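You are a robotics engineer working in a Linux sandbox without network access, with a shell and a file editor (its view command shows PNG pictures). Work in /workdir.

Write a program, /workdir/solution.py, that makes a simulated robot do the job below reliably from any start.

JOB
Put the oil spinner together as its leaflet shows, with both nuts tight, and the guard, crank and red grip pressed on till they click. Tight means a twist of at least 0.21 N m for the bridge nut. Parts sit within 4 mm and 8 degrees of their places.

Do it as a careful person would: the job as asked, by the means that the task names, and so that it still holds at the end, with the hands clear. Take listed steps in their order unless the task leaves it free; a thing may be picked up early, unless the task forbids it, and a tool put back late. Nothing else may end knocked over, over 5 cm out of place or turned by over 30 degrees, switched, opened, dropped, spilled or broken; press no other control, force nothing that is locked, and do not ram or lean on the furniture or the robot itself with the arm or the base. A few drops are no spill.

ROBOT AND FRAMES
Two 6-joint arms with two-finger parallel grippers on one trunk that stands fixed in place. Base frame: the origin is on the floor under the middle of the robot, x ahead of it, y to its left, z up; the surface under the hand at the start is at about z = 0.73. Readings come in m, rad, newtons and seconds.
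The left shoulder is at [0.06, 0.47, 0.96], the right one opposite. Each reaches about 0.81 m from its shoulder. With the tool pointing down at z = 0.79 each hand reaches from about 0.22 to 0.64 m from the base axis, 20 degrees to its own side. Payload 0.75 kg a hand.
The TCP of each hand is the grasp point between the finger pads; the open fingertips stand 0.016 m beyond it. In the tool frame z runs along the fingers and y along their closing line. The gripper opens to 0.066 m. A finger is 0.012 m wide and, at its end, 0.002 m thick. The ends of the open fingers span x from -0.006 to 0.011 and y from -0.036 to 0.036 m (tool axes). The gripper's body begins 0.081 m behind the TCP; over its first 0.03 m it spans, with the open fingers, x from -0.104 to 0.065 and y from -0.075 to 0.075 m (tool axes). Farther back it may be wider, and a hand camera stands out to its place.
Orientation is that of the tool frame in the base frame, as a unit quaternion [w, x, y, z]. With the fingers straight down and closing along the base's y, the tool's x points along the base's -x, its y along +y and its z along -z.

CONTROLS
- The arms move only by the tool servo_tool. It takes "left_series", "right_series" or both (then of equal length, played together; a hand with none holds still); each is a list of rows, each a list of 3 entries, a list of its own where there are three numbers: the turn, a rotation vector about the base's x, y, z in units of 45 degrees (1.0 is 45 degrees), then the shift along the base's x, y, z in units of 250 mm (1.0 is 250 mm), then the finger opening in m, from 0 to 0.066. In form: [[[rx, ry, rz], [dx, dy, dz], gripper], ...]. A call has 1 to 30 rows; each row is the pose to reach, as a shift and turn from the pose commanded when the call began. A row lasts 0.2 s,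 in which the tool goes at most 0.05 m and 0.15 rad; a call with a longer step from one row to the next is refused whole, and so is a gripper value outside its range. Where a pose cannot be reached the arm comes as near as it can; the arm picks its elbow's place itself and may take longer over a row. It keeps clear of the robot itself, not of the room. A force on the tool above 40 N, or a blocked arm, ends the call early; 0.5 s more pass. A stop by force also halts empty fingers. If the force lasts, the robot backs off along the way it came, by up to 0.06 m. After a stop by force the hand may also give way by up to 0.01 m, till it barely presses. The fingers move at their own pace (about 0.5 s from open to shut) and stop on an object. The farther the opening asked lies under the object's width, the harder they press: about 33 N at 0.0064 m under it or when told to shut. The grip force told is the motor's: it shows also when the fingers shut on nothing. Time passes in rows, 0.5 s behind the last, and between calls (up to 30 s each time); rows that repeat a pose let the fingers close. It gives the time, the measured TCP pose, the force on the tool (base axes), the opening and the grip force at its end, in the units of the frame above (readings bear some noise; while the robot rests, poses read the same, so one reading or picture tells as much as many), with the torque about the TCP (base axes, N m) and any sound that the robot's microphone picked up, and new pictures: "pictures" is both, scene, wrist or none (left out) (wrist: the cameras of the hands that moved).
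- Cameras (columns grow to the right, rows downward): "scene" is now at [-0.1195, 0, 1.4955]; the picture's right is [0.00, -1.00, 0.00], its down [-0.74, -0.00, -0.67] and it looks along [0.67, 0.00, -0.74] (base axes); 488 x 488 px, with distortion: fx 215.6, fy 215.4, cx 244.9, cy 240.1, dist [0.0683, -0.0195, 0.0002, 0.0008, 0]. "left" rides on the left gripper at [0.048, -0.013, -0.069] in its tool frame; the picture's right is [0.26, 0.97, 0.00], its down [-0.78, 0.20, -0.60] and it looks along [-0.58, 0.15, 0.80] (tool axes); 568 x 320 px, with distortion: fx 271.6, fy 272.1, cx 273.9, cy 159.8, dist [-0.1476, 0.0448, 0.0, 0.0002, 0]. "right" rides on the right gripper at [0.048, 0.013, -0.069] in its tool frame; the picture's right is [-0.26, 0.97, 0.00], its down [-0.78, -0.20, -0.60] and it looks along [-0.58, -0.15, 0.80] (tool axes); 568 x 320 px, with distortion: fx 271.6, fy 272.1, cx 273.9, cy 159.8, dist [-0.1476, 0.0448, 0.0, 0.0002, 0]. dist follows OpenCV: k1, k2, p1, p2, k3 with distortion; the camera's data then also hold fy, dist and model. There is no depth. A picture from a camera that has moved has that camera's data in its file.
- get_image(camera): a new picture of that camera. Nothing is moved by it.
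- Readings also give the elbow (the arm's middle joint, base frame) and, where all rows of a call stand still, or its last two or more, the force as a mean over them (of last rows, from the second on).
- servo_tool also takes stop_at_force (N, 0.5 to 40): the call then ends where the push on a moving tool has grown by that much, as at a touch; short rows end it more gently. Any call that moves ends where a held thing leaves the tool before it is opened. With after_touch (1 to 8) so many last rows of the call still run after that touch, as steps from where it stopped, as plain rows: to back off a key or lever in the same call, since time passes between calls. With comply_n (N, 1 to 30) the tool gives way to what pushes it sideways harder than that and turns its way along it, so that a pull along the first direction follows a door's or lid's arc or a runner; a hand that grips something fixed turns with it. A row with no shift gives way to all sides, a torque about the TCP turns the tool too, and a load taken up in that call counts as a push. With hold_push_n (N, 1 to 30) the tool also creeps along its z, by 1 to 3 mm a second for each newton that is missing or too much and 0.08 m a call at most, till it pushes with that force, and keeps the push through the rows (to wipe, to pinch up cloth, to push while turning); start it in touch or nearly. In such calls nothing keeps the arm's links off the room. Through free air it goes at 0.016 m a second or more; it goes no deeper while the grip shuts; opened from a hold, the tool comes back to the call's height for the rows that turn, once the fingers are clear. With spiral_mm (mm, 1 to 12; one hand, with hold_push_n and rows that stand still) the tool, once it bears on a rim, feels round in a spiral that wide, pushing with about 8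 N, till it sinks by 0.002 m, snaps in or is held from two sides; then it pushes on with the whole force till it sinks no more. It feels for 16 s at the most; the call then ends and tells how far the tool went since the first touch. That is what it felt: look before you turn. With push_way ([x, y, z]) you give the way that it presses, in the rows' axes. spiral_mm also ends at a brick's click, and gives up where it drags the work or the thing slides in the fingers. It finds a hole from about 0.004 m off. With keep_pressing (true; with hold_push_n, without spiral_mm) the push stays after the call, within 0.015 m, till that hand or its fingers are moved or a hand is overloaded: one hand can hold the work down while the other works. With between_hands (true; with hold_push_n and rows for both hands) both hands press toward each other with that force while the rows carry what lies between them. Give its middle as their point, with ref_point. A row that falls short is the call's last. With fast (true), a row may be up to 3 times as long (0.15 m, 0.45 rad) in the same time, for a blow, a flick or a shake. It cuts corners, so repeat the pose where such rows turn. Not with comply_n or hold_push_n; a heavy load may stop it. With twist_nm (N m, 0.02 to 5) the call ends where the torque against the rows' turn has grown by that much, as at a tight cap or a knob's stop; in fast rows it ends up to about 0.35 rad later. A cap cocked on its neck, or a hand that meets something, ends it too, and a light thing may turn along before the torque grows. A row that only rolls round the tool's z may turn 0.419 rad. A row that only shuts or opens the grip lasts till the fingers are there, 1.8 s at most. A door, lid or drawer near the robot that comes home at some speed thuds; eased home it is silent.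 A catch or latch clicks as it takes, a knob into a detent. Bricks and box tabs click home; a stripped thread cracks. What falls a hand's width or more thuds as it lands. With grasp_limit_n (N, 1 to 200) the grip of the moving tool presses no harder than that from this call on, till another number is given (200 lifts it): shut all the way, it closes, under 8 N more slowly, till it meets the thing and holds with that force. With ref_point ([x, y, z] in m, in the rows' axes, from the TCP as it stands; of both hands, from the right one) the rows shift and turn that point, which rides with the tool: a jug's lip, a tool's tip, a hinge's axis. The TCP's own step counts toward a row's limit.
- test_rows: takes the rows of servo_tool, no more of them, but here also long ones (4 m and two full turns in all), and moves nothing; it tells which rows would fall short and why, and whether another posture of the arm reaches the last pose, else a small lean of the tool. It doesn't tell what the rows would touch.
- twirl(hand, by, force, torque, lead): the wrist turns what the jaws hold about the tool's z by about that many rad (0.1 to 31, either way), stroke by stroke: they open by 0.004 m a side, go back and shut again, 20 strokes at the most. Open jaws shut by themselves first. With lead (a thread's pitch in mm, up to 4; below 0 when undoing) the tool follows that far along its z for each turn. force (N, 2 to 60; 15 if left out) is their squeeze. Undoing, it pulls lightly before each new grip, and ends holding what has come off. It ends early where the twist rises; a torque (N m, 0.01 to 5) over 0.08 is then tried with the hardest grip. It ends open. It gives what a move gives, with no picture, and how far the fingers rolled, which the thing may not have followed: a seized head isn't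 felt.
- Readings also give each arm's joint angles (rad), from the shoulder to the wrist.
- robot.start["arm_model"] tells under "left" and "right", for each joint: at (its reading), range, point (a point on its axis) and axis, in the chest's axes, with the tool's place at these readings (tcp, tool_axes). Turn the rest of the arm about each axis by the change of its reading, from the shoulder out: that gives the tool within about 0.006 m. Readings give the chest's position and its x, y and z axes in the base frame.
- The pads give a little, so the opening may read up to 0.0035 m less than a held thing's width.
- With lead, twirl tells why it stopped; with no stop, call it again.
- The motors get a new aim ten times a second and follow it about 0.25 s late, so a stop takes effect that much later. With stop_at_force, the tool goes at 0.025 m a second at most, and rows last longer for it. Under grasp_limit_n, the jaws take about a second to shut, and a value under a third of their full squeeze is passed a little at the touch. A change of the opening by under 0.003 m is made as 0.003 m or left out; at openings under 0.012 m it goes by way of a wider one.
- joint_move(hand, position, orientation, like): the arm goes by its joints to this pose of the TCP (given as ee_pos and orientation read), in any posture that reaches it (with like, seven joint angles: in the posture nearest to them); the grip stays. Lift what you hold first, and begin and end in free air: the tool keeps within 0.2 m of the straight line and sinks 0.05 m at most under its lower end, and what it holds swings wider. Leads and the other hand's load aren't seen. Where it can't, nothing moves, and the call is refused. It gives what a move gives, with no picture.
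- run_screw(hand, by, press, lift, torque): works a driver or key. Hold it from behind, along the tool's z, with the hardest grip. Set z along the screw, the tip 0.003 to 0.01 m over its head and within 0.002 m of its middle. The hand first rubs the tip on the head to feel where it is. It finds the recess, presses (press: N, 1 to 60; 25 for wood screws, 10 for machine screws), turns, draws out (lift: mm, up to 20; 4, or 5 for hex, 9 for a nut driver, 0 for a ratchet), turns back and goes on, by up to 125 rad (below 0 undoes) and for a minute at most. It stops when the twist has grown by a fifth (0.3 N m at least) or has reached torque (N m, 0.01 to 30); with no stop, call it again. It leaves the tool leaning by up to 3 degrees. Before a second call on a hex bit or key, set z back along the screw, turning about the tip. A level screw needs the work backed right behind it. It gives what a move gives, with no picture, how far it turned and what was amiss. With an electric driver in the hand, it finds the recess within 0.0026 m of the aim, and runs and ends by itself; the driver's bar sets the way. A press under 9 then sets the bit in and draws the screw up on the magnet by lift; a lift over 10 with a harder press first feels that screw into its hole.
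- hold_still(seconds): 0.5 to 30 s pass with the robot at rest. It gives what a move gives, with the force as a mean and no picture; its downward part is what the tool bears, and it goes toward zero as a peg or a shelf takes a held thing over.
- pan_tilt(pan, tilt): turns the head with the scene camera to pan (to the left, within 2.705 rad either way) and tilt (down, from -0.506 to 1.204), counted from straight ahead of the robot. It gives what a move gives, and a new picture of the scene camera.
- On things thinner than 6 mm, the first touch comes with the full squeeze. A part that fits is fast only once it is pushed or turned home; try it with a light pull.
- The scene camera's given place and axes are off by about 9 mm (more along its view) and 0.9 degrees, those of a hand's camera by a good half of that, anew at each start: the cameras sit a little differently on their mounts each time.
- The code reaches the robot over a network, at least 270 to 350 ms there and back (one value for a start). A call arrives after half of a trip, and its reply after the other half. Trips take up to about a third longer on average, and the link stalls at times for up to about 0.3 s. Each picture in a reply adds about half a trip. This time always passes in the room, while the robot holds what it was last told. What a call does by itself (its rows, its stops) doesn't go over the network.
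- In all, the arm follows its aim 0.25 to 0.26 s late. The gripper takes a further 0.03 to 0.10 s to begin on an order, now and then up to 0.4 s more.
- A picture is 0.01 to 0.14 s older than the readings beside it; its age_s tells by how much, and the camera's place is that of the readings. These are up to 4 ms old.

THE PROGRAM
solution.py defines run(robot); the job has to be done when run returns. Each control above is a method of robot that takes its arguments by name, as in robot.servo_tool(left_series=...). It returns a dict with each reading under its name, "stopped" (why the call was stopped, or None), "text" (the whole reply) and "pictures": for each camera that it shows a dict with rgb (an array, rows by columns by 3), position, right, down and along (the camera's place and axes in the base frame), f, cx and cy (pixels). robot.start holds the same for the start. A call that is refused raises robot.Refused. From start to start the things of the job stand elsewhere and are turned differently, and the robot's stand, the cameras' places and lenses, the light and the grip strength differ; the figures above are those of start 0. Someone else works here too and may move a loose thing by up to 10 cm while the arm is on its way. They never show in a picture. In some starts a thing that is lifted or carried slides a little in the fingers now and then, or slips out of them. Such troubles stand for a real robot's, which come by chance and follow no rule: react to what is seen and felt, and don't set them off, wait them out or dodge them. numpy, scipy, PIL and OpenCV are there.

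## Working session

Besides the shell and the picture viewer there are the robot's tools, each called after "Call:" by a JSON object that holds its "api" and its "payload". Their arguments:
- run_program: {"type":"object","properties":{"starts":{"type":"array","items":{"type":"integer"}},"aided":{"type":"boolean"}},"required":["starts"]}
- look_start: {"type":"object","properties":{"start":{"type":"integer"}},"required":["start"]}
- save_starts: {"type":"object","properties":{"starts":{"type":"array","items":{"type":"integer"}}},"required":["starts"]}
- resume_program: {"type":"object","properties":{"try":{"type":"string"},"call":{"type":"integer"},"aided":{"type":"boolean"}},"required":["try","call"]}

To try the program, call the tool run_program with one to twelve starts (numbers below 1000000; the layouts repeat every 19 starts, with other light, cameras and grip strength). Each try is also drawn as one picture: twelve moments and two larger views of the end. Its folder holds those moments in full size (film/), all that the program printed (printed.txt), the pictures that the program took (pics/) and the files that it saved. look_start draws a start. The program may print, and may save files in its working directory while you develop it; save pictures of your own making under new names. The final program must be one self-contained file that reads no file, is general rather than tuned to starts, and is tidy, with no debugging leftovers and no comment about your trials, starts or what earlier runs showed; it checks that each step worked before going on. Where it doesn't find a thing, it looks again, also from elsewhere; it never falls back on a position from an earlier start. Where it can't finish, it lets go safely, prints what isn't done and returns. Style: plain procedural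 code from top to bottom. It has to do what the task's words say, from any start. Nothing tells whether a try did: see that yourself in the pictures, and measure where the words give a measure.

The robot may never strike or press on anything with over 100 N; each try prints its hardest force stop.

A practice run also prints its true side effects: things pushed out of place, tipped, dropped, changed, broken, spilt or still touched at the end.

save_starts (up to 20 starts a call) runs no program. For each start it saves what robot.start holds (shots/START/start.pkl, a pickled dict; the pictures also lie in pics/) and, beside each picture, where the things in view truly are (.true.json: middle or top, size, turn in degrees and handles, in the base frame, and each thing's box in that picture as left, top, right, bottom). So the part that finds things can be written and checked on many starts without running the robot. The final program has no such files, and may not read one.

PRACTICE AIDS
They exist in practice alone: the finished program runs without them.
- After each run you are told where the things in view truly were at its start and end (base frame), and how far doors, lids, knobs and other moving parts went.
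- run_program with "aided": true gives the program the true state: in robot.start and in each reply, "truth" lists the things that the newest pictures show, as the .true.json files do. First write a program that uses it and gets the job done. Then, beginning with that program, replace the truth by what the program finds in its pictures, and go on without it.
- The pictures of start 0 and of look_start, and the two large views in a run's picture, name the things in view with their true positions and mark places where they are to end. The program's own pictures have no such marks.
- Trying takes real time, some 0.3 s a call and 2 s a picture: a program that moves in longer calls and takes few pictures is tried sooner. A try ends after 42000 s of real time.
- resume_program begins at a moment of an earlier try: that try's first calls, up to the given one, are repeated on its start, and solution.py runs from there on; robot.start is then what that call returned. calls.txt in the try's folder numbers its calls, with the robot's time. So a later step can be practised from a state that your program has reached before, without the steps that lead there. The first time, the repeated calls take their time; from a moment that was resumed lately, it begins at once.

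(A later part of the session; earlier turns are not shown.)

```bash
cd /workdir && wc -l src/*.py && cat src/a_math.py src/b_solids.py src/c_kit.py
```

```text
    89 src/a_math.py
   156 src/b_solids.py
   107 src/c_kit.py
   189 src/d_vision.py
   260 src/e_state.py
   349 src/f_plan.py
   160 src/g_motion.py
   216 src/h_find.py
   439 src/i_skills.py
    31 src/j_run.py
  1996 total
"""Puts the oil spinner together with two soft arms, guided by the hand cameras.

Every part has a small solid model. The models' outlines are fitted to the pictures,
which gives the places of the parts, of the base and of the hands themselves.
"""
import cv2
import numpy as np
from scipy.ndimage import maximum_filter
from scipy.spatial import cKDTree
from scipy.spatial.transform import Rotation

MM = 0.001
DEG = np.pi / 180
UP = np.array([0.0, 0.0, 1.0])
HANDS = ('left', 'right')
OTHER = {'left': 'right', 'right': 'left'}


# ---------------------------------------------------------------- frames

def unit(v):
    return v / np.maximum(np.linalg.norm(v, axis=-1, keepdims=True), 1e-12)


def rot(vector):
    return cv2.Rodrigues(np.array(vector, float))[0]


def rotvec(matrix):
    return Rotation.from_matrix(matrix[:3, :3]).as_rotvec()


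def frame(place=(0, 0, 0), turn=(0, 0, 0)):
    """A 4 x 4 pose from a place and a rotation (vector or matrix)."""
    pose = np.eye(4)
    pose[:3, :3] = turn if np.ndim(turn) == 2 else rot(turn)
    pose[:3, 3] = place
    return pose


def about_x(angle):
    return frame(turn=(angle, 0, 0))


def about_y(angle):
    return frame(turn=(0, angle, 0))


def about_z(angle):
    return frame(turn=(0, 0, angle))


def inverse(pose):
    return frame(-pose[:3, :3].T @ pose[:3, 3], pose[:3, :3].T)


def carry(pose, points):
    return np.asarray(points) @ pose[:3, :3].T + pose[:3, 3]


def nudged(pose, shift=(0, 0, 0), turn=(0, 0, 0), pivot=None):
    """The pose turned about a pivot (its own origin if none) and shifted, in the outer frame's axes."""
    pivot = pose[:3, 3] if pivot is None else pivot
    matrix = rot(turn)
    return frame(pivot + matrix @ (pose[:3, 3] - pivot) + shift, matrix @ pose[:3, :3])


def raised(pose, height):
    return frame(pose[:3, 3] + UP * height, pose[:3, :3])


def turn_onto(a, b):
    """The shortest rotation vector that takes direction a to direction b."""
    axis = np.cross(a, b)
    return unit(axis + [1e-12, 0, 0]) * np.arctan2(np.linalg.norm(axis), np.dot(a, b))


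def bearing_of(v):
    return np.arctan2(v[1], v[0])


def wrapped(angle):
    return (angle + np.pi) % (2 * np.pi) - np.pi


def expect(condition, complaint):
    if not condition:
        raise RuntimeError(complaint)


# ---------------------------------------------------------------- solid models

COLOURS = ('grey', 'green', 'orange', 'yellow', 'red', 'black', 'white')
FACES = np.array([[0, 3, 2, 1], [4, 5, 6, 7], [0, 1, 5, 4], [1, 2, 6, 5], [2, 3, 7, 6], [3, 0, 4, 7]])
BLOCK_EDGES = [(0, 1, 0, 2), (1, 2, 0, 3), (2, 3, 0, 4), (3, 0, 0, 5), (4, 5, 1, 2), (5, 6, 1, 3),
               (6, 7, 1, 4), (7, 4, 1, 5), (0, 4, 5, 2), (1, 5, 2, 3), (2, 6, 3, 4), (3, 7, 4, 5)]


def lathe(colour, profile, x=0.0, y=0.0, kind='solid'):
    """A round solid from its (radius, height) corners in mm, counter-clockwise."""
    corners = np.array(profile, float) * MM
    step = np.roll(corners, -1, 0) - corners
    at, (r, high), low = np.array([x, y, 0]) * MM, corners.max(0), corners[:, 1].min()
    return {'colour': colour, 'kind': kind, 'corners': corners, 'at': at, 'bounds': at + [(-r, -r, low), (r, r, high)],
            'normals': unit(np.stack([step[:, 1], -step[:, 0]], 1))}


def tube(colour, inner, outer, low, high, x=0.0, y=0.0, bevel=0.0, kind='solid'):
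    top = [(outer, high - bevel), (outer - bevel, high)] if bevel else [(outer, high)]
    return lathe(colour, [(inner, low), (outer, low)] + top + [(inner, high)], x, y, kind)


def block(colour, bottom, low, high, top=None, edges=BLOCK_EDGES):
    """A six-sided solid between two rectangles (x0, x1, y0, y1), in mm."""
    points = np.array([(r[i], r[j], z) for r, z in ((bottom, low), (top or bottom, high))
                       for i, j in ((0, 2), (1, 2), (1, 3), (0, 3))], float) * MM
    quads = points[FACES]
    normals = unit(np.cross(quads[:, 2] - quads[:, 0], quads[:, 3] - quads[:, 1]))
    return {'colour': colour, 'kind': 'solid', 'points': points, 'normals': normals,
            'offsets': np.sum(normals * quads[:, 0], 1), 'edges': edges, 'bounds': (points.min(0), points.max(0))}


def along(a, b, gap):
    count = max(1, int(np.linalg.norm(b - a) / gap))
    return a + np.outer((np.arange(count) + 0.5) / count, b - a)


def block_outline(solid, eye, gap):
    front = solid['normals'] @ eye > solid['offsets']
    for i, j, f, g in solid['edges']:
        if front[f] != front[g]:
            a, b = solid['points'][i], solid['points'][j]
            yield (along(a, b, gap), unit(b - a), solid['normals'][f if front[f] else g],
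                   solid['normals'][f] + solid['normals'][g], 1.0)


def lathe_outline(solid, eye, gap):
    corners, normals, at = solid['corners'], solid['normals'], solid['at']
    eye = eye - at
    for i, (r, z) in enumerate(corners):
        before, after = normals[i - 1], normals[i]
        bend = np.arctan2(before[0] * after[1] - before[1] * after[0], before @ after)
        if solid['kind'] == 'hole' and r > corners[0, 0]:
            continue
        if r > 0 and bend > 0.01:
            count = max(8, int(2 * np.pi * r / gap))
            angle = np.arange(count) * 2 * np.pi / count
            out = np.stack([np.cos(angle), np.sin(angle), 0 * angle], 1)
            points = out * r + UP * z
            n0, n1 = out * before[0] + UP * before[1], out * after[0] + UP * after[1]
            f0, f1 = np.sum(n0 * (eye - points), 1) > 0, np.sum(n1 * (eye - points), 1) > 0
            weight = np.where(f0 != f1, 1.0, 0.4 * (f0 & (bend > 1.2)))
            keep = weight > 0
            yield ((points + at)[keep], np.cross(UP, out)[keep], (n0 * f0[:, None] + n1 * f1[:, None])[keep],
                   (n0 + n1)[keep], weight[keep])
        r1, z1 = corners[(i + 1) % len(corners)]
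        if after[0] > 0.3 and abs(z1 - z) > 0.6 * gap:
            cosine = (after[0] * r + after[1] * (z - eye[2])) / (after[0] * np.hypot(eye[0], eye[1]) + 1e-12)
            for side in (-1, 1) if abs(cosine) < 1 else ():
                angle = bearing_of(eye) + side * np.arccos(cosine)
                out = np.array([np.cos(angle), np.sin(angle), 0])
                a, b, normal = at + out * r + UP * z, at + out * r1 + UP * z1, out * after[0] + UP * after[1]
                yield along(a, b, gap), unit(b - a), normal, normal, 1.0


def outline(model, eye, gap):
    """Rows of point, tangent, facing normal, outward direction, weight, colour and solid along a model's edges."""
    rows = [np.zeros((0, 15))]
    for number, solid in enumerate(model):
        for points, tangent, facing, outward, weight in (
                block_outline if 'points' in solid else lathe_outline)(solid, eye, gap):
            part = np.empty((len(points), 15))
            part[:, :3], part[:, 3:6], part[:, 6:9], part[:, 9:12] = points, tangent, facing, outward
            part[:, 12], part[:, 13], part[:, 14] = weight, COLOURS.index(solid['colour']), number
            rows.append(part)
    return np.concatenate(rows)


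def hidden_by(model, points, eye):
    """Which of the points the model hides from the eye (all in the model's frame)."""
    hidden = np.zeros(len(points), bool)
    ray = eye - points + 1e-9
    for solid in model:
        if solid['kind'] != 'solid':
            continue
        if 'points' in solid:
            speed = ray @ solid['normals'].T
            t = (solid['offsets'] - points @ solid['normals'].T) / speed
            hidden |= np.where(speed < 0, t, 0).max(1).clip(0) < np.where(speed > 0, t, 1).min(1).clip(None, 1)
            continue
        p = points - solid['at']
        a, b, c = (ray[:, :2] ** 2).sum(1), (ray[:, :2] * p[:, :2]).sum(1), (p[:, :2] ** 2).sum(1)
        for (r0, z0), (r1, z1) in zip(solid['corners'], np.roll(solid['corners'], -1, 0)):
            if z0 == z1:
                t = (z0 - p[:, 2]) / ray[:, 2]
                square = a * t * t + 2 * b * t + c
                hidden |= (t > 0) & (t < 1) & ((square - r0 * r0) * (square - r1 * r1) < 0)
            elif r0 + r1 > 0:
                slope = (r1 - r0) / (z1 - z0)
                u, v = r0 + slope * (p[:, 2] - z0), slope * ray[:, 2]
                qa, qb = a - v * v, b - u * v
                disc = qb * qb - qa * (c - u * u)
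                for sign in (-1, 1):
                    t = (sign * np.sqrt(np.abs(disc)) - qb) / qa
                    z = p[:, 2] + t * ray[:, 2]
                    hidden |= (disc > 0) & (t > 0) & (t < 1) & ((z - z0) * (z - z1) < 0)
    return hidden



def surface(model, gap=5 * MM):
    """Points strewn over a model's faces."""
    found = []
    for solid in model:
        if 'points' in solid:
            for a, b, c, d in solid['points'][FACES[1:]]:
                for s in np.linspace(0, 1, int(np.linalg.norm(d - a) / gap) + 2):
                    found.append(np.linspace(a + (d - a) * s, b + (c - b) * s, int(np.linalg.norm(b - a) / gap) + 2))
        elif solid['kind'] != 'hole':
            for a, b in zip(solid['corners'], np.roll(solid['corners'], -1, 0)):
                for r, z in np.linspace(a, b, int(np.linalg.norm(b - a) / gap) + 1, endpoint=False):
                    angle = np.linspace(0, 2 * np.pi, int(2 * np.pi * r / gap) + 3, endpoint=False)
                    found.append(solid['at'] + np.stack([r * np.cos(angle), r * np.sin(angle), z + 0 * angle], 1))
    return np.concatenate(found)


def within(points, low, high):
    return points[:, ((points > low[:, None]) & (points < high[:, None])).all(0)]


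def gaps_to(model, pose, cloud, most=30 * MM):
    """For each solid of a model (a round one taken as the ring round it) the gap to a cloud of 3 x n points."""
    bounds = np.array([solid['bounds'] for solid in model]) + [[-most], [most]]
    cloud = within(pose[:3, :3].T @ (cloud - pose[:3, 3:]), bounds[:, 0].min(0), bounds[:, 1].max(0))
    gaps = np.full(len(model), most)
    for k, solid in enumerate(model if cloud.size else ()):
        points = within(cloud, *bounds[k])
        if 'points' in solid:
            beyond = solid['normals'] @ points - solid['offsets'][:, None]
        else:
            (r0, z0), (r1, z1) = solid['corners'].min(0), solid['corners'].max(0)
            r = np.hypot(*(points[:2] - solid['at'][:2, None]))
            beyond = np.stack([r - r1, r0 - r, points[2] - z1, z0 - points[2]])
        gaps[k] = np.min(np.sqrt((np.maximum(beyond, 0) ** 2).sum(0)) + np.minimum(beyond.max(0), 0), initial=most)
    return gaps


# ---------------------------------------------------------------- the kit and the hand

BOARD, TABLE = 0.738, 0.730
POST = 88.3
NUT = {'gates': (178,), 'loose': 171.3, 'turns': 0, 'holds': [(0, 0, 11, 29, 0), (0, 0, 13, 29, 0.6), (0, 0, 15, 29, 1.5)],
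       'model': [tube('black', 4.25, 14.6, 4.5, 14.8, bevel=1.2), tube('black', 4.25, 9, 0, 4.5),
                 tube('yellow', 4.25, 8.75, 14.8, 15)]}

# In the leaflet's order, all in mm. seat: the part's place on the base, from the foot of the spindle.
# gates: heights at which it meets a guide on its way down (the base, unless guides names others).
# turns: in how many ways it looks the same when turned about its axis (0: in any). holds: where the pads
# can take it (back, aside, up), its width there and how much worse that is than the best hold.
# loose: its height before it is fastened. top: the face that the fingertips can press, and their opening for that.
KIT = {
    'base': {'seat': (0, 0, 0), 'turns': 1, 'model': [
        block('green', (-123.4, 74.5, -104.5, 104.5), 3.5, 10.4), tube('green', 0, 44.7, 11, 44, bevel=1.4),
        tube('grey', 0, 4.85, 44, 112.7, bevel=2), tube('black', 17.5, 21.2, 11.3, 15, -96.2),
        *[tube('grey', 0, 6.9, 11, 151.6, 0, y) for y in (POST, -POST)],
        *[tube('grey', 0, 3.7, 151.6, 178, 0, y, bevel=1.5) for y in (POST, -POST)],
        *[tube('grey', 0, 2.5, 11, 58.5, -73.4, y, bevel=1.2) for y in (10.7, -10.7)]]},
    'cup': {'seat': (-96.3, 0, 12), 'gates': (50, 18), 'turns': 0, 'holds': [(0, 0, 20, 35, 0)], 'model': [
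        lathe('yellow', [(0, 0), (15.9, 0), (17.6, 27), (14.5, 27), (14.5, 3), (0, 3)])]},
    'pan': {'seat': (0, 0, 44), 'gates': (113, 59), 'turns': 1,
            'holds': [(0, 0, 14, 21.6, 0), (0, 0, 16, 21.6, 0.8), (0, 66.2, 16, 3, 3), (0, -66.2, 16, 3, 3)], 'model': [
        lathe('grey', [(10.8, 0), (67.7, 0), (67.7, 28), (64.8, 28), (64.8, 3), (10.8, 3)]),
        tube('grey', 5.4, 10.8, 0, 14.3),
        *[block('grey', (-93.6, -67, *span), 0, top) for *span, top in ((-6.8, -5, 9.9), (-5, 5, 3), (5, 6.8, 9.9))]]},
    'bush': {'seat': (0, 0, 58.3), 'gates': (113,), 'turns': 0, 'holds': [(0, 0, 11, 26, 0), (0, 0, 13, 26, 0.6)],
             'model': [tube('white', 5.45, 13, 0.3, 13.9)]},
    'basket': {'seat': (0, 0, 72.3), 'gates': (113,), 'turns': 0,
               'holds': [(0, 0, 75, 11.8, 0), (0, 0, 90, 11.8, 0.6)], 'model': [
        lathe('grey', [(0, 0), (53.3, 0), (54, 48.6), (51.6, 48.6), (51.6, 3), (0, 3)]),
        tube('grey', 0, 10, 3, 46), tube('grey', 0, 5.9, 46, 118, bevel=1.5)]},
    'guard': {'seat': (0, 0, 65), 'gates': (121, 72), 'guides': ('pan',), 'turns': 0,
              'holds': [(0, side, up, 2.1, 0.3 * (up - 57)) for side in (66.4, -66.4) for up in (57, 60)], 'model': [
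        lathe('orange', [(69, 0), (72.7, 0), (72.7, 11.6), (65.3, 11.6), (65.3, 7.4), (69, 7.4)]),
        tube('grey', 65.3, 67.4, 11.6, 66, kind='clear')]},
    'lid': {'seat': (0, 0, 124.1), 'gates': (190,), 'guides': ('basket',), 'turns': 0,
            'holds': [(0, 0, 21, 33.8, 0)], 'model': [
        lathe('orange', [(16.9, 0), (63, 0), (63, 6.5), (67.6, 6.5), (67.6, 9.7), (16.9, 9.7)]),
        tube('orange', 7.4, 16.9, 0, 24)]},
    'bridge': {'seat': (0, 0, 151.6), 'gates': (190, 178), 'turns': 2,
               'holds': [(back, 0, up, 33.8, (back / 40) ** 2 + 0.2 * (up - 11) ** 2)
                         for back in (0, 25, 45, 60) for up in (11, 13, 14.5)], 'model': [
        block('green', (-16.9, 16.9, -103.5, 103.5), 0.3, 11.7),
        *[tube('green', r, r + 3, 0, 12, 0, y, kind='hole') for r, y in ((10.5, 0), (4.8, POST), (4.8, -POST))]]},
    'right nut': {'seat': (0, -POST, 163.6), **NUT},
    'left nut': {'seat': (0, POST, 163.6), **NUT},
    'bearing': {'seat': (0, 0, 150.8), 'gates': (190,), 'guides': ('basket', 'bridge'), 'turns': 0,
                'loose': 185, 'top': (20.8, 19), 'lying': 100,
                'holds': [(0, 0, 17, 30, 0), (0, 0, 13, 30, 1), (0, 0, 10.5, 30, 1.5), (3, 0, 17, 30, 2), (-3, 0, 17, 30, 2)],
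                'model': [
        lathe('yellow', [(6.55, 0), (8.6, 0), (9.7, 1.5), (9.7, 12.8), (15, 12.8), (15, 20.8), (6.55, 20.8)])]},
    'crank': {'seat': (0, 0, 178.2), 'gates': (190,), 'guides': ('basket',), 'turns': 1, 'loose': 182, 'top': (19.5, 8),
              'holds': [(0, 0, 13, 27.6, 0), (0, 0, 21, 27.6, 1.5)], 'model': [
        tube('black', 0, 13.8, 0, 19.5, bevel=1), block('black', (9, 59.3, -9.8, 9.8), 1.5, 11),
        tube('grey', 0, 3.9, 11, 28, 48.7, bevel=1.2)]},
    'grip': {'seat': (48.7, 0, 190.2), 'gates': (206,), 'guides': ('crank',), 'turns': 0, 'loose': 198, 'top': (33, 6),
             'lying': 85, 'holds': [(0, 0, 26, 24.2, 0), (0, 0, 8, 20, 2.5)], 'model': [
        lathe('red', [(0, 0), (9, 0), (10, 1.2), (10.01, 17.3), (12.15, 24.4), (11.95, 30), (8.6, 33), (0, 33)])]},
}
PARTS = list(KIT)[1:]
NUTS = ('right nut', 'left nut')
CLICKING = ('guard', 'crank', 'grip')
FASTENED = CLICKING + NUTS + ('bearing',)
SMALL = ('cup', 'bush', 'bearing', 'grip') + NUTS
CLOUDS = {name: surface(KIT[name]['model']) for name in KIT}
MIDDLES = {name: (cloud.min(0) + cloud.max(0)) / 2 for name, cloud in CLOUDS.items()}
GRASPS = {}
SIZES = {name: np.linalg.norm(cloud - MIDDLES[name], axis=1).max() for name, cloud in CLOUDS.items()}

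# The hand in its tool frame. A finger's sections: z, x from and to, y from and to (outward from the pad).
PAD = np.array([3.2, 0, 8.5]) * MM
FINGERTIP = np.array([3.5, 0, 15.3]) * MM
FINGER_CORNER = np.array([8, 0, 15.3]) * MM
FINGER_EDGE = np.array([10.9, 0, 3.3]) * MM
WIDE = 0.066
FINGER = [(15.3, -1.5, 8.5, 0, 1.8), (-22, -14.5, 16, 3.6, 17.9), (-48, -26, 28, 4, 26), (-79, -26, 26, 4, 26)]
HAND_BODY = [block('black', (-22, 21, -75, 75), -110, -79), block('black', (-39, 22, -26, 26), -165, -88),
             block('black', (20, 65, -23, 23), -91, -68), block('black', (-105, -39, -27, 27), -140, -93),
             block('black', (-36, 36, -36, 36), -230, -150)]
FOREARM_BODY = [block('black', (-32, 32, -32, 32), 0, 300)]
ROBOT_CLOUD = surface([block('black', (90, 174, -600, 600), 790, 834)]
                      + [tube('black', 0, 75, 833, 990, 60, y) for y in (470, -470)], 12 * MM)

# The board under the base, the leaflet behind it, and the room that is left to the other kits beside the board.
WORK_BOARD = block('grey', (-165, 165, -430, 430), -8, 0)
LEAFLET = block('white', (0, 2, -210, 210), -7, 257, (86, 88, -210, 210))
LEAFLET_CLOUD = surface([block('white', (-5, 192, -214, 214), -8, 262, (81, 95, -214, 214))], 12 * MM)
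OTHER_KITS = surface([block('white', (25, 250, -580, -508), -8, 62), block('white', (70, 250, -800, -580), -8, 175)],
                     12 * MM)


def fingers(opening, pieces=3):
    """The two fingers as blocks, from the tips upward."""
    solids = []
    for low, high in zip(FINGER[1:pieces + 1], FINGER):
        for side in (1, -1):
            bottom, top = [(x0, x1, *sorted(side * (opening / 2 / MM + y) for y in span))
                           for _, x0, x1, *span in (low, high)]
            solids.append(block('black', bottom, low[0], high[0], top, BLOCK_EDGES[4:] if high[0] > 0 else []))
    return solids


HAND_CORNERS = np.concatenate([solid['points'] for solid in fingers(0) + HAND_BODY])
```

```bash
cd /workdir && cat src/e_state.py src/g_motion.py
```

```text
# ---------------------------------------------------------------- the arms and what is known of the room

SHOULDER = {'left': np.array([0.06, 0.47, 0.96]), 'right': np.array([0.06, -0.47, 0.96])}
MIRROR = {'left': np.array([-1, 1, 1, -1, 1, -1.0]), 'right': np.ones(6)}
UPPER_ARM, FOREARM, HAND_LENGTH, BEND = 0.3059, 0.3, 0.1997, 0.196
LOWEST = np.array([-3.054, -1.815, 0.035, -3.054, -1.8326, -3.054])
HIGHEST = np.array([3.054, 1.2217, 3.1067, 3.054, 2.199, 3.054])

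# How far an arm's readings may be off: joint offsets, shift of the arm, fixed error of the tool,
# error of the tool that changes with the posture, sag of the shoulder.
ARM_SCATTER = np.r_[np.array([1.2, 0.6, 0.6, 3, 2, 3]) * DEG, [4 * MM] * 3, [0.7 * MM] * 3, [0.3 * DEG] * 3,
                    [0.5 * MM] * 3, [0.15 * DEG] * 3, 0.7 * DEG]

# All errors and places form one estimate with one covariance; SLOTS tells whose rows are which.
SLOTS = {**{hand: np.arange(22) + 22 * k for k, hand in enumerate(HANDS)},
         **{name: np.arange(6) + 44 + 6 * k for k, name in enumerate(KIT)}}
COVARIANCE = np.zeros((44 + 6 * len(KIT),) * 2)
ARMS = {}       # hand -> readings, errors, camera mount and last command
THINGS = {}     # name -> 'on' (table, base or a hand) and 'pose' (in the frame of that)
ROOM = {}       # the robot, the board, the places to keep out of, the part whose turn it is and those that are fast


def forearm_pose(hand, joints):
    q = joints * MIRROR[hand]
    return frame(SHOULDER[hand], UP * q[0]) @ about_y(q[1] + BEND) @ frame(UP * UPPER_ARM, (0, q[2] - BEND, 0))


def forward(hand, joints):
    q = joints * MIRROR[hand]
    return (forearm_pose(hand, joints) @ frame(UP * FOREARM, UP * q[3]) @ about_y(q[4])
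            @ frame(UP * HAND_LENGTH, UP * q[5]))


def backward(hand, poses):
    """The joints, elbow up and wrist bent forward, for one pose or many; the arm is straight where it is too far."""
    x, y, z = np.moveaxis(poses[..., :3, 3] - poses[..., :3, 2] * HAND_LENGTH - SHOULDER[hand], -1, 0)
    bend = np.arccos(np.clip((x * x + y * y + z * z - UPPER_ARM ** 2 - FOREARM ** 2) / (2 * UPPER_ARM * FOREARM), -1, 1))
    lean = np.arctan2(np.hypot(x, y), z) - np.arctan2(FOREARM * np.sin(bend), UPPER_ARM + FOREARM * np.cos(bend))
    waist = np.arctan2(y, x)
    a, b = waist[..., None], (lean + bend)[..., None]
    ahead = np.cos(a) * poses[..., 0, :3] + np.sin(a) * poses[..., 1, :3]
    aside = np.cos(a) * poses[..., 1, :3] - np.sin(a) * poses[..., 0, :3]
    under = np.cos(b) * ahead - np.sin(b) * poses[..., 2, :3]
    along_arm = np.sin(b) * ahead + np.cos(b) * poses[..., 2, :3]
    return MIRROR[hand] * np.stack([waist, lean - BEND, bend + BEND, np.arctan2(aside[..., 2], under[..., 2]),
                                    np.arccos(np.clip(along_arm[..., 2], -1, 1)),
                                    np.arctan2(along_arm[..., 1], -along_arm[..., 0])], -1)


def joint_errors(errors, joints):
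    stretch = 0.5 * (np.sin(joints[..., 1:2] + BEND) + np.sin(joints[..., 1:2] + joints[..., 2:3])) - 0.5
    return errors[:6] + stretch * (0, errors[21], 0, 0, 0, 0)


def tool_error(errors):
    return frame(errors[9:12] + errors[15:18], errors[12:15] + errors[18:21])


def tool_pose(hand, arm=None, change=0):
    """Where the tool truly is at the arm's readings."""
    arm, errors = arm or ARMS[hand], ARMS[hand]['errors'] + change
    return (frame(errors[6:9]) @ forward(hand, arm['joints'] + joint_errors(errors, arm['joints']))
            @ arm['rest'] @ tool_error(errors))


def joints_for(hand, pose):
    """The readings at which the tool truly has this pose."""
    errors = ARMS[hand]['errors']
    joints = backward(hand, frame(-errors[6:9]) @ pose @ inverse(tool_error(errors)))
    return joints - joint_errors(errors, joints)


def pose_at(hand, joints):
    return tool_pose(hand, {'joints': joints, 'rest': np.eye(4)})


def take_readings(reply):
    if ROOM['part'] in CLICKING and any(sound in str(reply.get('heard')) for sound in ('snap', 'click')):
        ROOM['fast'].add(ROOM['part'])
    for hand, arm in ARMS.items():
        if hand + '_joint angles' in reply:
            w, x, y, z = reply[hand + '_orientation']
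            read = frame(reply[hand + '_ee_pos'], Rotation.from_quat([x, y, z, w]).as_matrix())
            arm['joints'] = np.delete(np.array(reply[hand + '_joint angles']), 2)
            arm['rest'] = inverse(forward(hand, arm['joints'])) @ read
            arm['opening'] = reply[hand + '_opening']
            arm['force'] = np.array(reply.get(hand + '_mean force', reply[hand + '_ft_force']))
            arm['torque'] = np.array(reply[hand + '_wrist_torque'])
    return reply


def holding(hand):
    return next((name for name, thing in THINGS.items() if thing['on'] == hand), None)


def things_on(support):
    return [name for name, thing in THINGS.items() if thing['on'] == support]


def varied(name, change):
    """A thing's pose on its support, shifted and turned (about the pads, its foot or its middle)."""
    thing = THINGS[name]
    pivot = PAD if thing['on'] in HANDS else carry(thing['pose'], MIDDLES[name] * (thing['on'] == 'table'))
    return nudged(thing['pose'], change[SLOTS[name][:3]], change[SLOTS[name][3:]], pivot)


def pose_of(name, tools=None, change=np.zeros(len(COVARIANCE))):
    support = THINGS[name]['on']
    if support in HANDS:
        return (tools[support] if tools else tool_pose(support)) @ varied(name, change)
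    return (pose_of('base', tools, change) if support == 'base' else np.eye(4)) @ varied(name, change)


def middle_of(name):
    return carry(pose_of(name), MIDDLES[name])


def doubt(name, shift, turn, spin=np.zeros(3)):
    """Allows for a thing to have moved by so many mm and degrees along and about its support's axes, and one more."""
    rows = SLOTS[name]
    COVARIANCE[rows, rows] += np.r_[np.ones(3) * shift * MM, np.ones(3) * turn * DEG] ** 2 + 1e-12
    COVARIANCE[np.ix_(rows[3:], rows[3:])] += np.outer(spin, spin) * DEG ** 2


def believe(name, support, pose, shift, turn):
    THINGS[name] = {'on': support, 'pose': pose}
    COVARIANCE[SLOTS[name]] = COVARIANCE[:, SLOTS[name]] = 0
    doubt(name, shift, turn)


def hand_view(hand):
    """A new picture of a hand's camera, with the readings that go with it and the hand's own fingers masked."""
    view = new_view(take_readings(ROOM['robot'].get_image(camera=hand))['pictures'][hand])
    view.update(hand=hand, arms={each: dict(ARMS[each]) for each in HANDS})
    mask_fingers(view)
    return view


def scene_view():
    picture = ROOM['robot'].get_image(camera='scene')['pictures']['scene']
    left, _, right = np.linalg.svd(np.stack([picture['right'], picture['down'], picture['along']], 1))
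    return {**new_view(picture), 'pose': frame(picture['position'], left @ right)}


def forget_postures(view):
    """Lets what was learnt of the tools' passing errors fade by how far the arms have moved since."""
    for hand, arm in ARMS.items():
        joints, rows = view['arms'][hand]['joints'], SLOTS[hand][15:21]
        keep = np.exp(-np.abs(joints - arm['seen at']) @ (2, 2, 2, 1, 1, 0.5) - 0.02)
        COVARIANCE[rows] *= keep
        COVARIANCE[:, rows] *= keep
        COVARIANCE[rows, rows] += (1 - keep ** 2) * ARM_SCATTER[15:21] ** 2
        arm['errors'][15:21] *= keep
        arm['seen at'] = joints


def mask_fingers(view):
    covered = np.zeros(view['open'].shape, np.uint8)
    for solid in fingers(view['arms'][view['hand']]['opening']):
        corners = carry(inverse(ARMS[view['hand']]['mount']), solid['points'])
        slices = np.linspace(corners[:4], corners[4:], 5)
        for pair in np.concatenate([slices[:-1], slices[1:]], 1):
            if pair[:, 2].min() > 0.01:
                cv2.fillConvexPoly(covered, cv2.convexHull(project(view, pair).astype(np.int32)), 1)
    view['open'] = cv2.dilate(covered, np.ones((7, 7), np.uint8)) == 0


def camera_pose(view):
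    if 'hand' not in view:
        return view['pose']
    return tool_pose(view['hand'], view['arms'][view['hand']]) @ ARMS[view['hand']]['mount']


def in_line(eye, name, other):
    """Whether the other thing may hide some of the named one."""
    a, b = middle_of(name) - eye, middle_of(other) - eye
    far, near = np.linalg.norm(a), np.linalg.norm(b)
    return (near - SIZES[other] < far + SIZES[name]
            and np.linalg.norm(a / far - b / near) < 1.2 * (SIZES[name] / far + SIZES[other] / near))


def weigh(views, names):
    """Fits the named things and the arms' errors to hand pictures, and tells how well the first fits; changes nothing."""
    entries, rows = [], [SLOTS[name] for name in names]
    for k, view in enumerate(views):
        eye, other = camera_pose(view)[:3, 3], OTHER[view['hand']]
        entries += [(k, name, KIT[name]['model'], float(name in names)) for name in THINGS
                    if any(in_line(eye, wanted, name) for wanted in names)]
        at_work = np.linalg.norm(tool_pose(other, view['arms'][other])[:3, 3] - eye) < 0.3
        entries += [(k, other, fingers(view['arms'][other]['opening']) + HAND_BODY, 0.5)] * int(at_work)
        rows += [SLOTS[view['hand']]] + [SLOTS[other]] * int(at_work or holding(other) in names)
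    rows = np.unique(np.concatenate(rows))
    root = np.linalg.cholesky(COVARIANCE[np.ix_(rows, rows)])
    basis = np.linalg.solve(root, COVARIANCE[rows]).T

    def poses_of(x):
        change = basis @ x
        tools = [{hand: tool_pose(hand, view['arms'][hand], change[SLOTS[hand]]) for hand in HANDS} for view in views]
        eyes = [inverse(both[view['hand']] @ ARMS[view['hand']]['mount']) for both, view in zip(tools, views)]
        return [eyes[k] @ (tools[k][name] if name in HANDS else pose_of(name, tools[k], change))
                for k, name, _, _ in entries]

    x, covariance, marks = fit([(views[k], model, weight) for k, _, model, weight in entries], poses_of, len(rows))
    amount, edge, colour = marks[[entry[1] == names[0] for entry in entries]].sum(0)
    return {'change': basis @ x, 'learnt': basis @ (np.eye(len(x)) - covariance) @ basis.T,
            'edges': edge / (amount + 6), 'colour': colour / (amount + 1e-9), 'surprise': x @ x}


def merit(trial):
    return trial['edges'] - 0.003 * trial['surprise']


def adopt(trial):
    for hand in HANDS:
        ARMS[hand]['errors'] = ARMS[hand]['errors'] + trial['change'][SLOTS[hand]]
    for name in THINGS:
        THINGS[name]['pose'] = varied(name, trial['change'])
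    COVARIANCE[:] -= trial['learnt']


def observe(views, names, least=0.5, jump=None):
    """Learns from the pictures if they show the first of the named things about where it is thought to be.

    It may also have made a jump of so many mm and degrees, if that suits the pictures clearly better.
    """
    forget_postures(views[-1])
    trial, steady = weigh(views, names), COVARIANCE.copy()
    if jump and merit(trial) < 0.84:
        doubt(names[0], *jump)
        jumped = weigh(views, names)
        if merit(jumped) > max(merit(trial) + 0.04, 0.58):
            trial = jumped
        else:
            COVARIANCE[:] = steady
    if merit(trial) >= least:
        adopt(trial)
    for view in views:
        view['maps'].clear()
    return merit(trial) >= least


def observe_turn(views, name, span):
    """Finds within a span of degrees how a part is turned, from the spout or arm that stands out from its hub."""
    model, turns = KIT[name]['model'], np.arange(-span, span + 1)
    key = [solid for solid in model if 'points' in solid or solid['at'].any()]
    suited, amount = np.zeros(len(turns)), np.full(len(turns), 15.0)
    for view in views:
        eye, other = inverse(camera_pose(view)), OTHER[view['hand']]
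        items = [(view, key, 1), (view, model[:1], 0), (view, fingers(view['arms'][other]['opening']) + HAND_BODY, 0)]
        for k, turn in enumerate(turns):
            pose = eye @ pose_of(name) @ about_z(turn * DEG)
            edges = visible_edges(items, [pose, pose, eye @ tool_pose(other, view['arms'][other])], 1.5)[0]
            suited[k] += suitability(view, edges, np.zeros((6, 1)), 1)[0]
            amount[k] += edges['weight'].sum()
    scores = suited / amount + 0.04 * (turns == 0)
    if scores.max() > 0.27:
        THINGS[name]['pose'] = THINGS[name]['pose'] @ about_z(turns[scores.argmax()] * DEG)
    doubt(name, 0, 0, THINGS[name]['pose'][:3, 2] * 1.5)


# ---------------------------------------------------------------- moving the soft arms

FRICTION = np.array([2, 12, 6, 2, 2, 2]) * 0.001        # rad by which a turning joint trails its command
STIFFNESS = np.array([150, 250, 235, 72, 70, 25.0])     # N m per rad
TRUST = np.array([0.25, 0.4, 0.35, 0.15, 0.15, 0.15])    # share of a small miss that is put down to the command
PARKED = {hand: frame((0.3, SHOULDER[hand][1] * 1.1, 1.08), (0, 170 * DEG, 0)) for hand in HANDS}


def jacobian(hand, joints):
    """The tool's shift and turn for each joint's turn."""
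    pose = forward(hand, joints)
    moved = [forward(hand, joints + step) for step in np.eye(6) * 1e-5]
    return np.array([np.r_[m[:3, 3] - pose[:3, 3], rotvec(m[:3, :3] @ pose[:3, :3].T)] for m in moved]).T / 1e-5


def sag(hand, joints):
    """How far the joints' commands lie from where the arm's weight lets them rest."""
    slopes, pose = jacobian(hand, joints), forward(hand, joints)
    tipping = np.cross(slopes[3:].T, pose[:3, 2])[:, 2]
    return np.r_[0, 0.04 * (slopes[2, 1] - HAND_LENGTH * tipping[1]), -0.008, 0.009 * tipping[3:]]


def send(hand, aims, rest=2, opening=None, **options):
    """Sets the fingers, plays joint commands as rows of the tool, and lets the arm come to rest on the last."""
    arm, reply = ARMS[hand], None
    if opening is not None:
        arm['grip'], aims = opening, [arm['aim']] + aims
    aims = aims + aims[-1:] * rest
    for first in range(0, len(aims), 30):
        start, rows = forward(hand, arm['aim']), []
        for aim in aims[first:first + 30]:
            arm['aim'] = np.clip(aim, np.r_[LOWEST[:2], BEND + 0.1, LOWEST[3:]] + 0.01, HIGHEST - 0.01)
            pose = forward(hand, arm['aim'])
            rows.append([list(rotvec(pose[:3, :3] @ start[:3, :3].T) / (45 * DEG)),
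                         list((pose[:3, 3] - start[:3, 3]) / 0.25), float(np.clip(arm['grip'], 0, WIDE))])
        reply = take_readings(ROOM['robot'].servo_tool(**{hand + '_series': rows}, **options))
        if reply['stopped'] or any('out of reach' in key for key in reply):
            arm['aim'] = arm['joints'] + sag(hand, arm['joints'])
            arm['width'] = np.inf if 'left the tool' in reply['text'] else arm['width']
            raise RuntimeError(f"the {hand} arm stopped short: {reply['stopped'] or 'out of reach'}")
    return reply


def travel(hand, goal, opening=None):
    """Takes the hand through free air to a posture, slowly near both ends. The fingers narrow before, or widen after."""
    arm = ARMS[hand]
    expect(goal is not None, f'the {hand} hand has nowhere to go')
    if opening is not None and opening < arm['grip']:
        set_grip(hand, opening)
    arm['goal'], route = goal, plan_route(hand, goal)
    expect(route, f'the {hand} hand has no free way')
    fine = np.array([arm['joints']] + [joints for a, b in zip([arm['joints']] + route, route)
                                       for joints in between(hand, a, b, 4 * MM) + [b] * 3 * (b is not goal)])
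    fastest, k, aims = 6 if holding(hand) else 7, 0, []
    while k < len(fine) - 1:
        ahead = k + int(np.clip(min(2 + k / 2, (len(fine) - k) / 2), 1, fastest))
        aims.append(fine[ahead] + sag(hand, fine[ahead]) + FRICTION * np.tanh((fine[ahead] - fine[k]) / 0.003))
        k = ahead
    send(hand, [aim for a, b in zip([arm['aim']] + aims, aims) for aim in between(hand, a, b, 38 * MM)])
    arm['aim'] = arm['aim'] - 0.6 * (goal - arm['joints'])
    if opening is not None and opening > arm['grip']:
        set_grip(hand, opening)


def parked(hand):
    return np.abs(ARMS[hand]['joints'] - backward(hand, PARKED[hand])).max() < 0.06


def park(hand):
    """Takes the hand out of the way; a move by the joints then sets its command to a known pose."""
    joints = backward(hand, PARKED[hand])
    if 'base' in THINGS and not parked(hand):
        travel(hand, joints)
    x, y, z, w = Rotation.from_matrix(PARKED[hand][:3, :3]).as_quat()
    take_readings(ROOM['robot'].joint_move(hand=hand, position=list(PARKED[hand][:3, 3]), orientation=[w, x, y, z],
                                           like=list(np.insert(joints, 2, 0))))
    ARMS[hand]['aim'] = joints


def steer(hand, pose, push=0.0, point=PAD, free=True):
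    """One straight move to a pose near by."""
    start = tool_pose(hand)
    shift, turn = pose[:3, 3] - start[:3, 3], rotvec(pose @ inverse(start))
    shares = np.linspace(0, 1, int(max(np.linalg.norm(shift), 0.08 * np.linalg.norm(turn)) / (5 * MM)) + 2)
    follow(hand, [nudged(start, shift * share, turn * share) for share in shares[1:]], push, point, free)


def follow(hand, poses, push=0.0, point=PAD, free=True, **options):
    """Takes the tool through poses; each joint is led by its play, and bent for a downward push at a point.

    Commands are only given as steps, so what the joints then lack tells where the command truly stands;
    the more surely if the hand is in free air.
    """
    arm, start = ARMS[hand], tool_pose(hand)
    path = joints_for(hand, np.array([start] + poses))
    path += arm['joints'] - path[0]
    leads = FRICTION * np.clip(np.diff(path, axis=0) / 0.0015, -1, 1)
    wrench = -push * np.r_[UP, np.cross(start[:3, :3] @ point, UP)]
    aims = [joints + lead + sag(hand, joints) + jacobian(hand, joints).T @ wrench / STIFFNESS
            for joints, lead in list(zip(path, np.r_[leads[:1], leads]))[len(poses) == 1:]]
    send(hand, [aim for a, b in zip([arm['aim']] + aims, aims) for aim in between(hand, a, b, 38 * MM)], 1, **options)
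    lack = np.clip(path[-2], path[-1] + leads[-1] - FRICTION, path[-1] + leads[-1] + FRICTION) - arm['joints']
    if free and not push:
        expect(abs(arm['force'][2]) < 15, f'the {hand} hand is held up')
        arm['aim'] = arm['aim'] - lack * (TRUST + (0.85 - TRUST) * ramp(np.abs(lack).max(), 0.006, 0.025))
    elif not push:
        arm['aim'] = arm['aim'] - 0.6 * TRUST * lack / max(np.abs(lack).max() / 0.008, 1)


def miss(hand, pose, point):
    """By how much a point that rides with the tool is off, and by what angle the tool is."""
    now = tool_pose(hand)
    return carry(now, point) - carry(pose, point), np.linalg.norm(rotvec(now @ inverse(pose)))


def settle(hand, pose, tolerance=0.8 * MM, point=PAD, free=True):
    for count in range(10 if free else 5):
        shift, turn = miss(hand, pose, point)
        if max(np.hypot(*shift[:2]), abs(shift[2]) / 2, turn * 0.07) < tolerance * (1 + 0.1 * count):
            return
        steer(hand, pose, free=free)


def glide(hand, pose, step=20 * MM):
    """Goes straight to a pose near by, making up after each step for what the joints trailed."""
    start = tool_pose(hand)
    shift, turn = pose[:3, 3] - start[:3, 3], rotvec(pose @ inverse(start))
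    count = int(max(np.linalg.norm(shift), 0.08 * np.linalg.norm(turn)) / step) + 1
    for share in np.arange(1, count + 1) / count:
        steer(hand, nudged(start, shift * share, turn * share))


def feed(hand, pose, point=PAD, slack=0.0, most=9, way=1):
    """Goes straight down (or up) to a pose till it is there or held back by so many newtons; returns what is left.

    Within slack the hand is left to follow a guide sideways.
    """
    push, step, shift = 0, 3 * MM, miss(hand, pose, point)[0]
    for _ in range(50):
        if way * shift[2] < 0.6 * MM or push > most or ARMS[hand]['force'][2] > 32:
            break
        aside = unit(shift[:2]) * min(np.hypot(*shift[:2]), slack)
        drop = min(step, way * shift[2] + 0.3 * MM)
        steer(hand, frame((*aside, shift[2] - way * drop)) @ pose, way * push, point, False)
        before, shift = shift[2], miss(hand, pose, point)[0]
        went = way * (before - shift[2]) > 0.35 * drop + 0.1 * MM * push
        push, step = (max(push - 3, 0), min(step + 1 * MM, 7 * MM)) if went else (push + 3, 2 * MM)
    return way * shift[2]


def set_grip(hand, opening, **options):
    send(hand, [], 2, opening, **options)


def ease(hand):
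    """Takes the push out of the arm, so that it stays where it is when it comes free."""
    arm = ARMS[hand]
    send(hand, between(hand, arm['aim'], arm['joints'] + sag(hand, arm['joints']), 8 * MM), 1)
```

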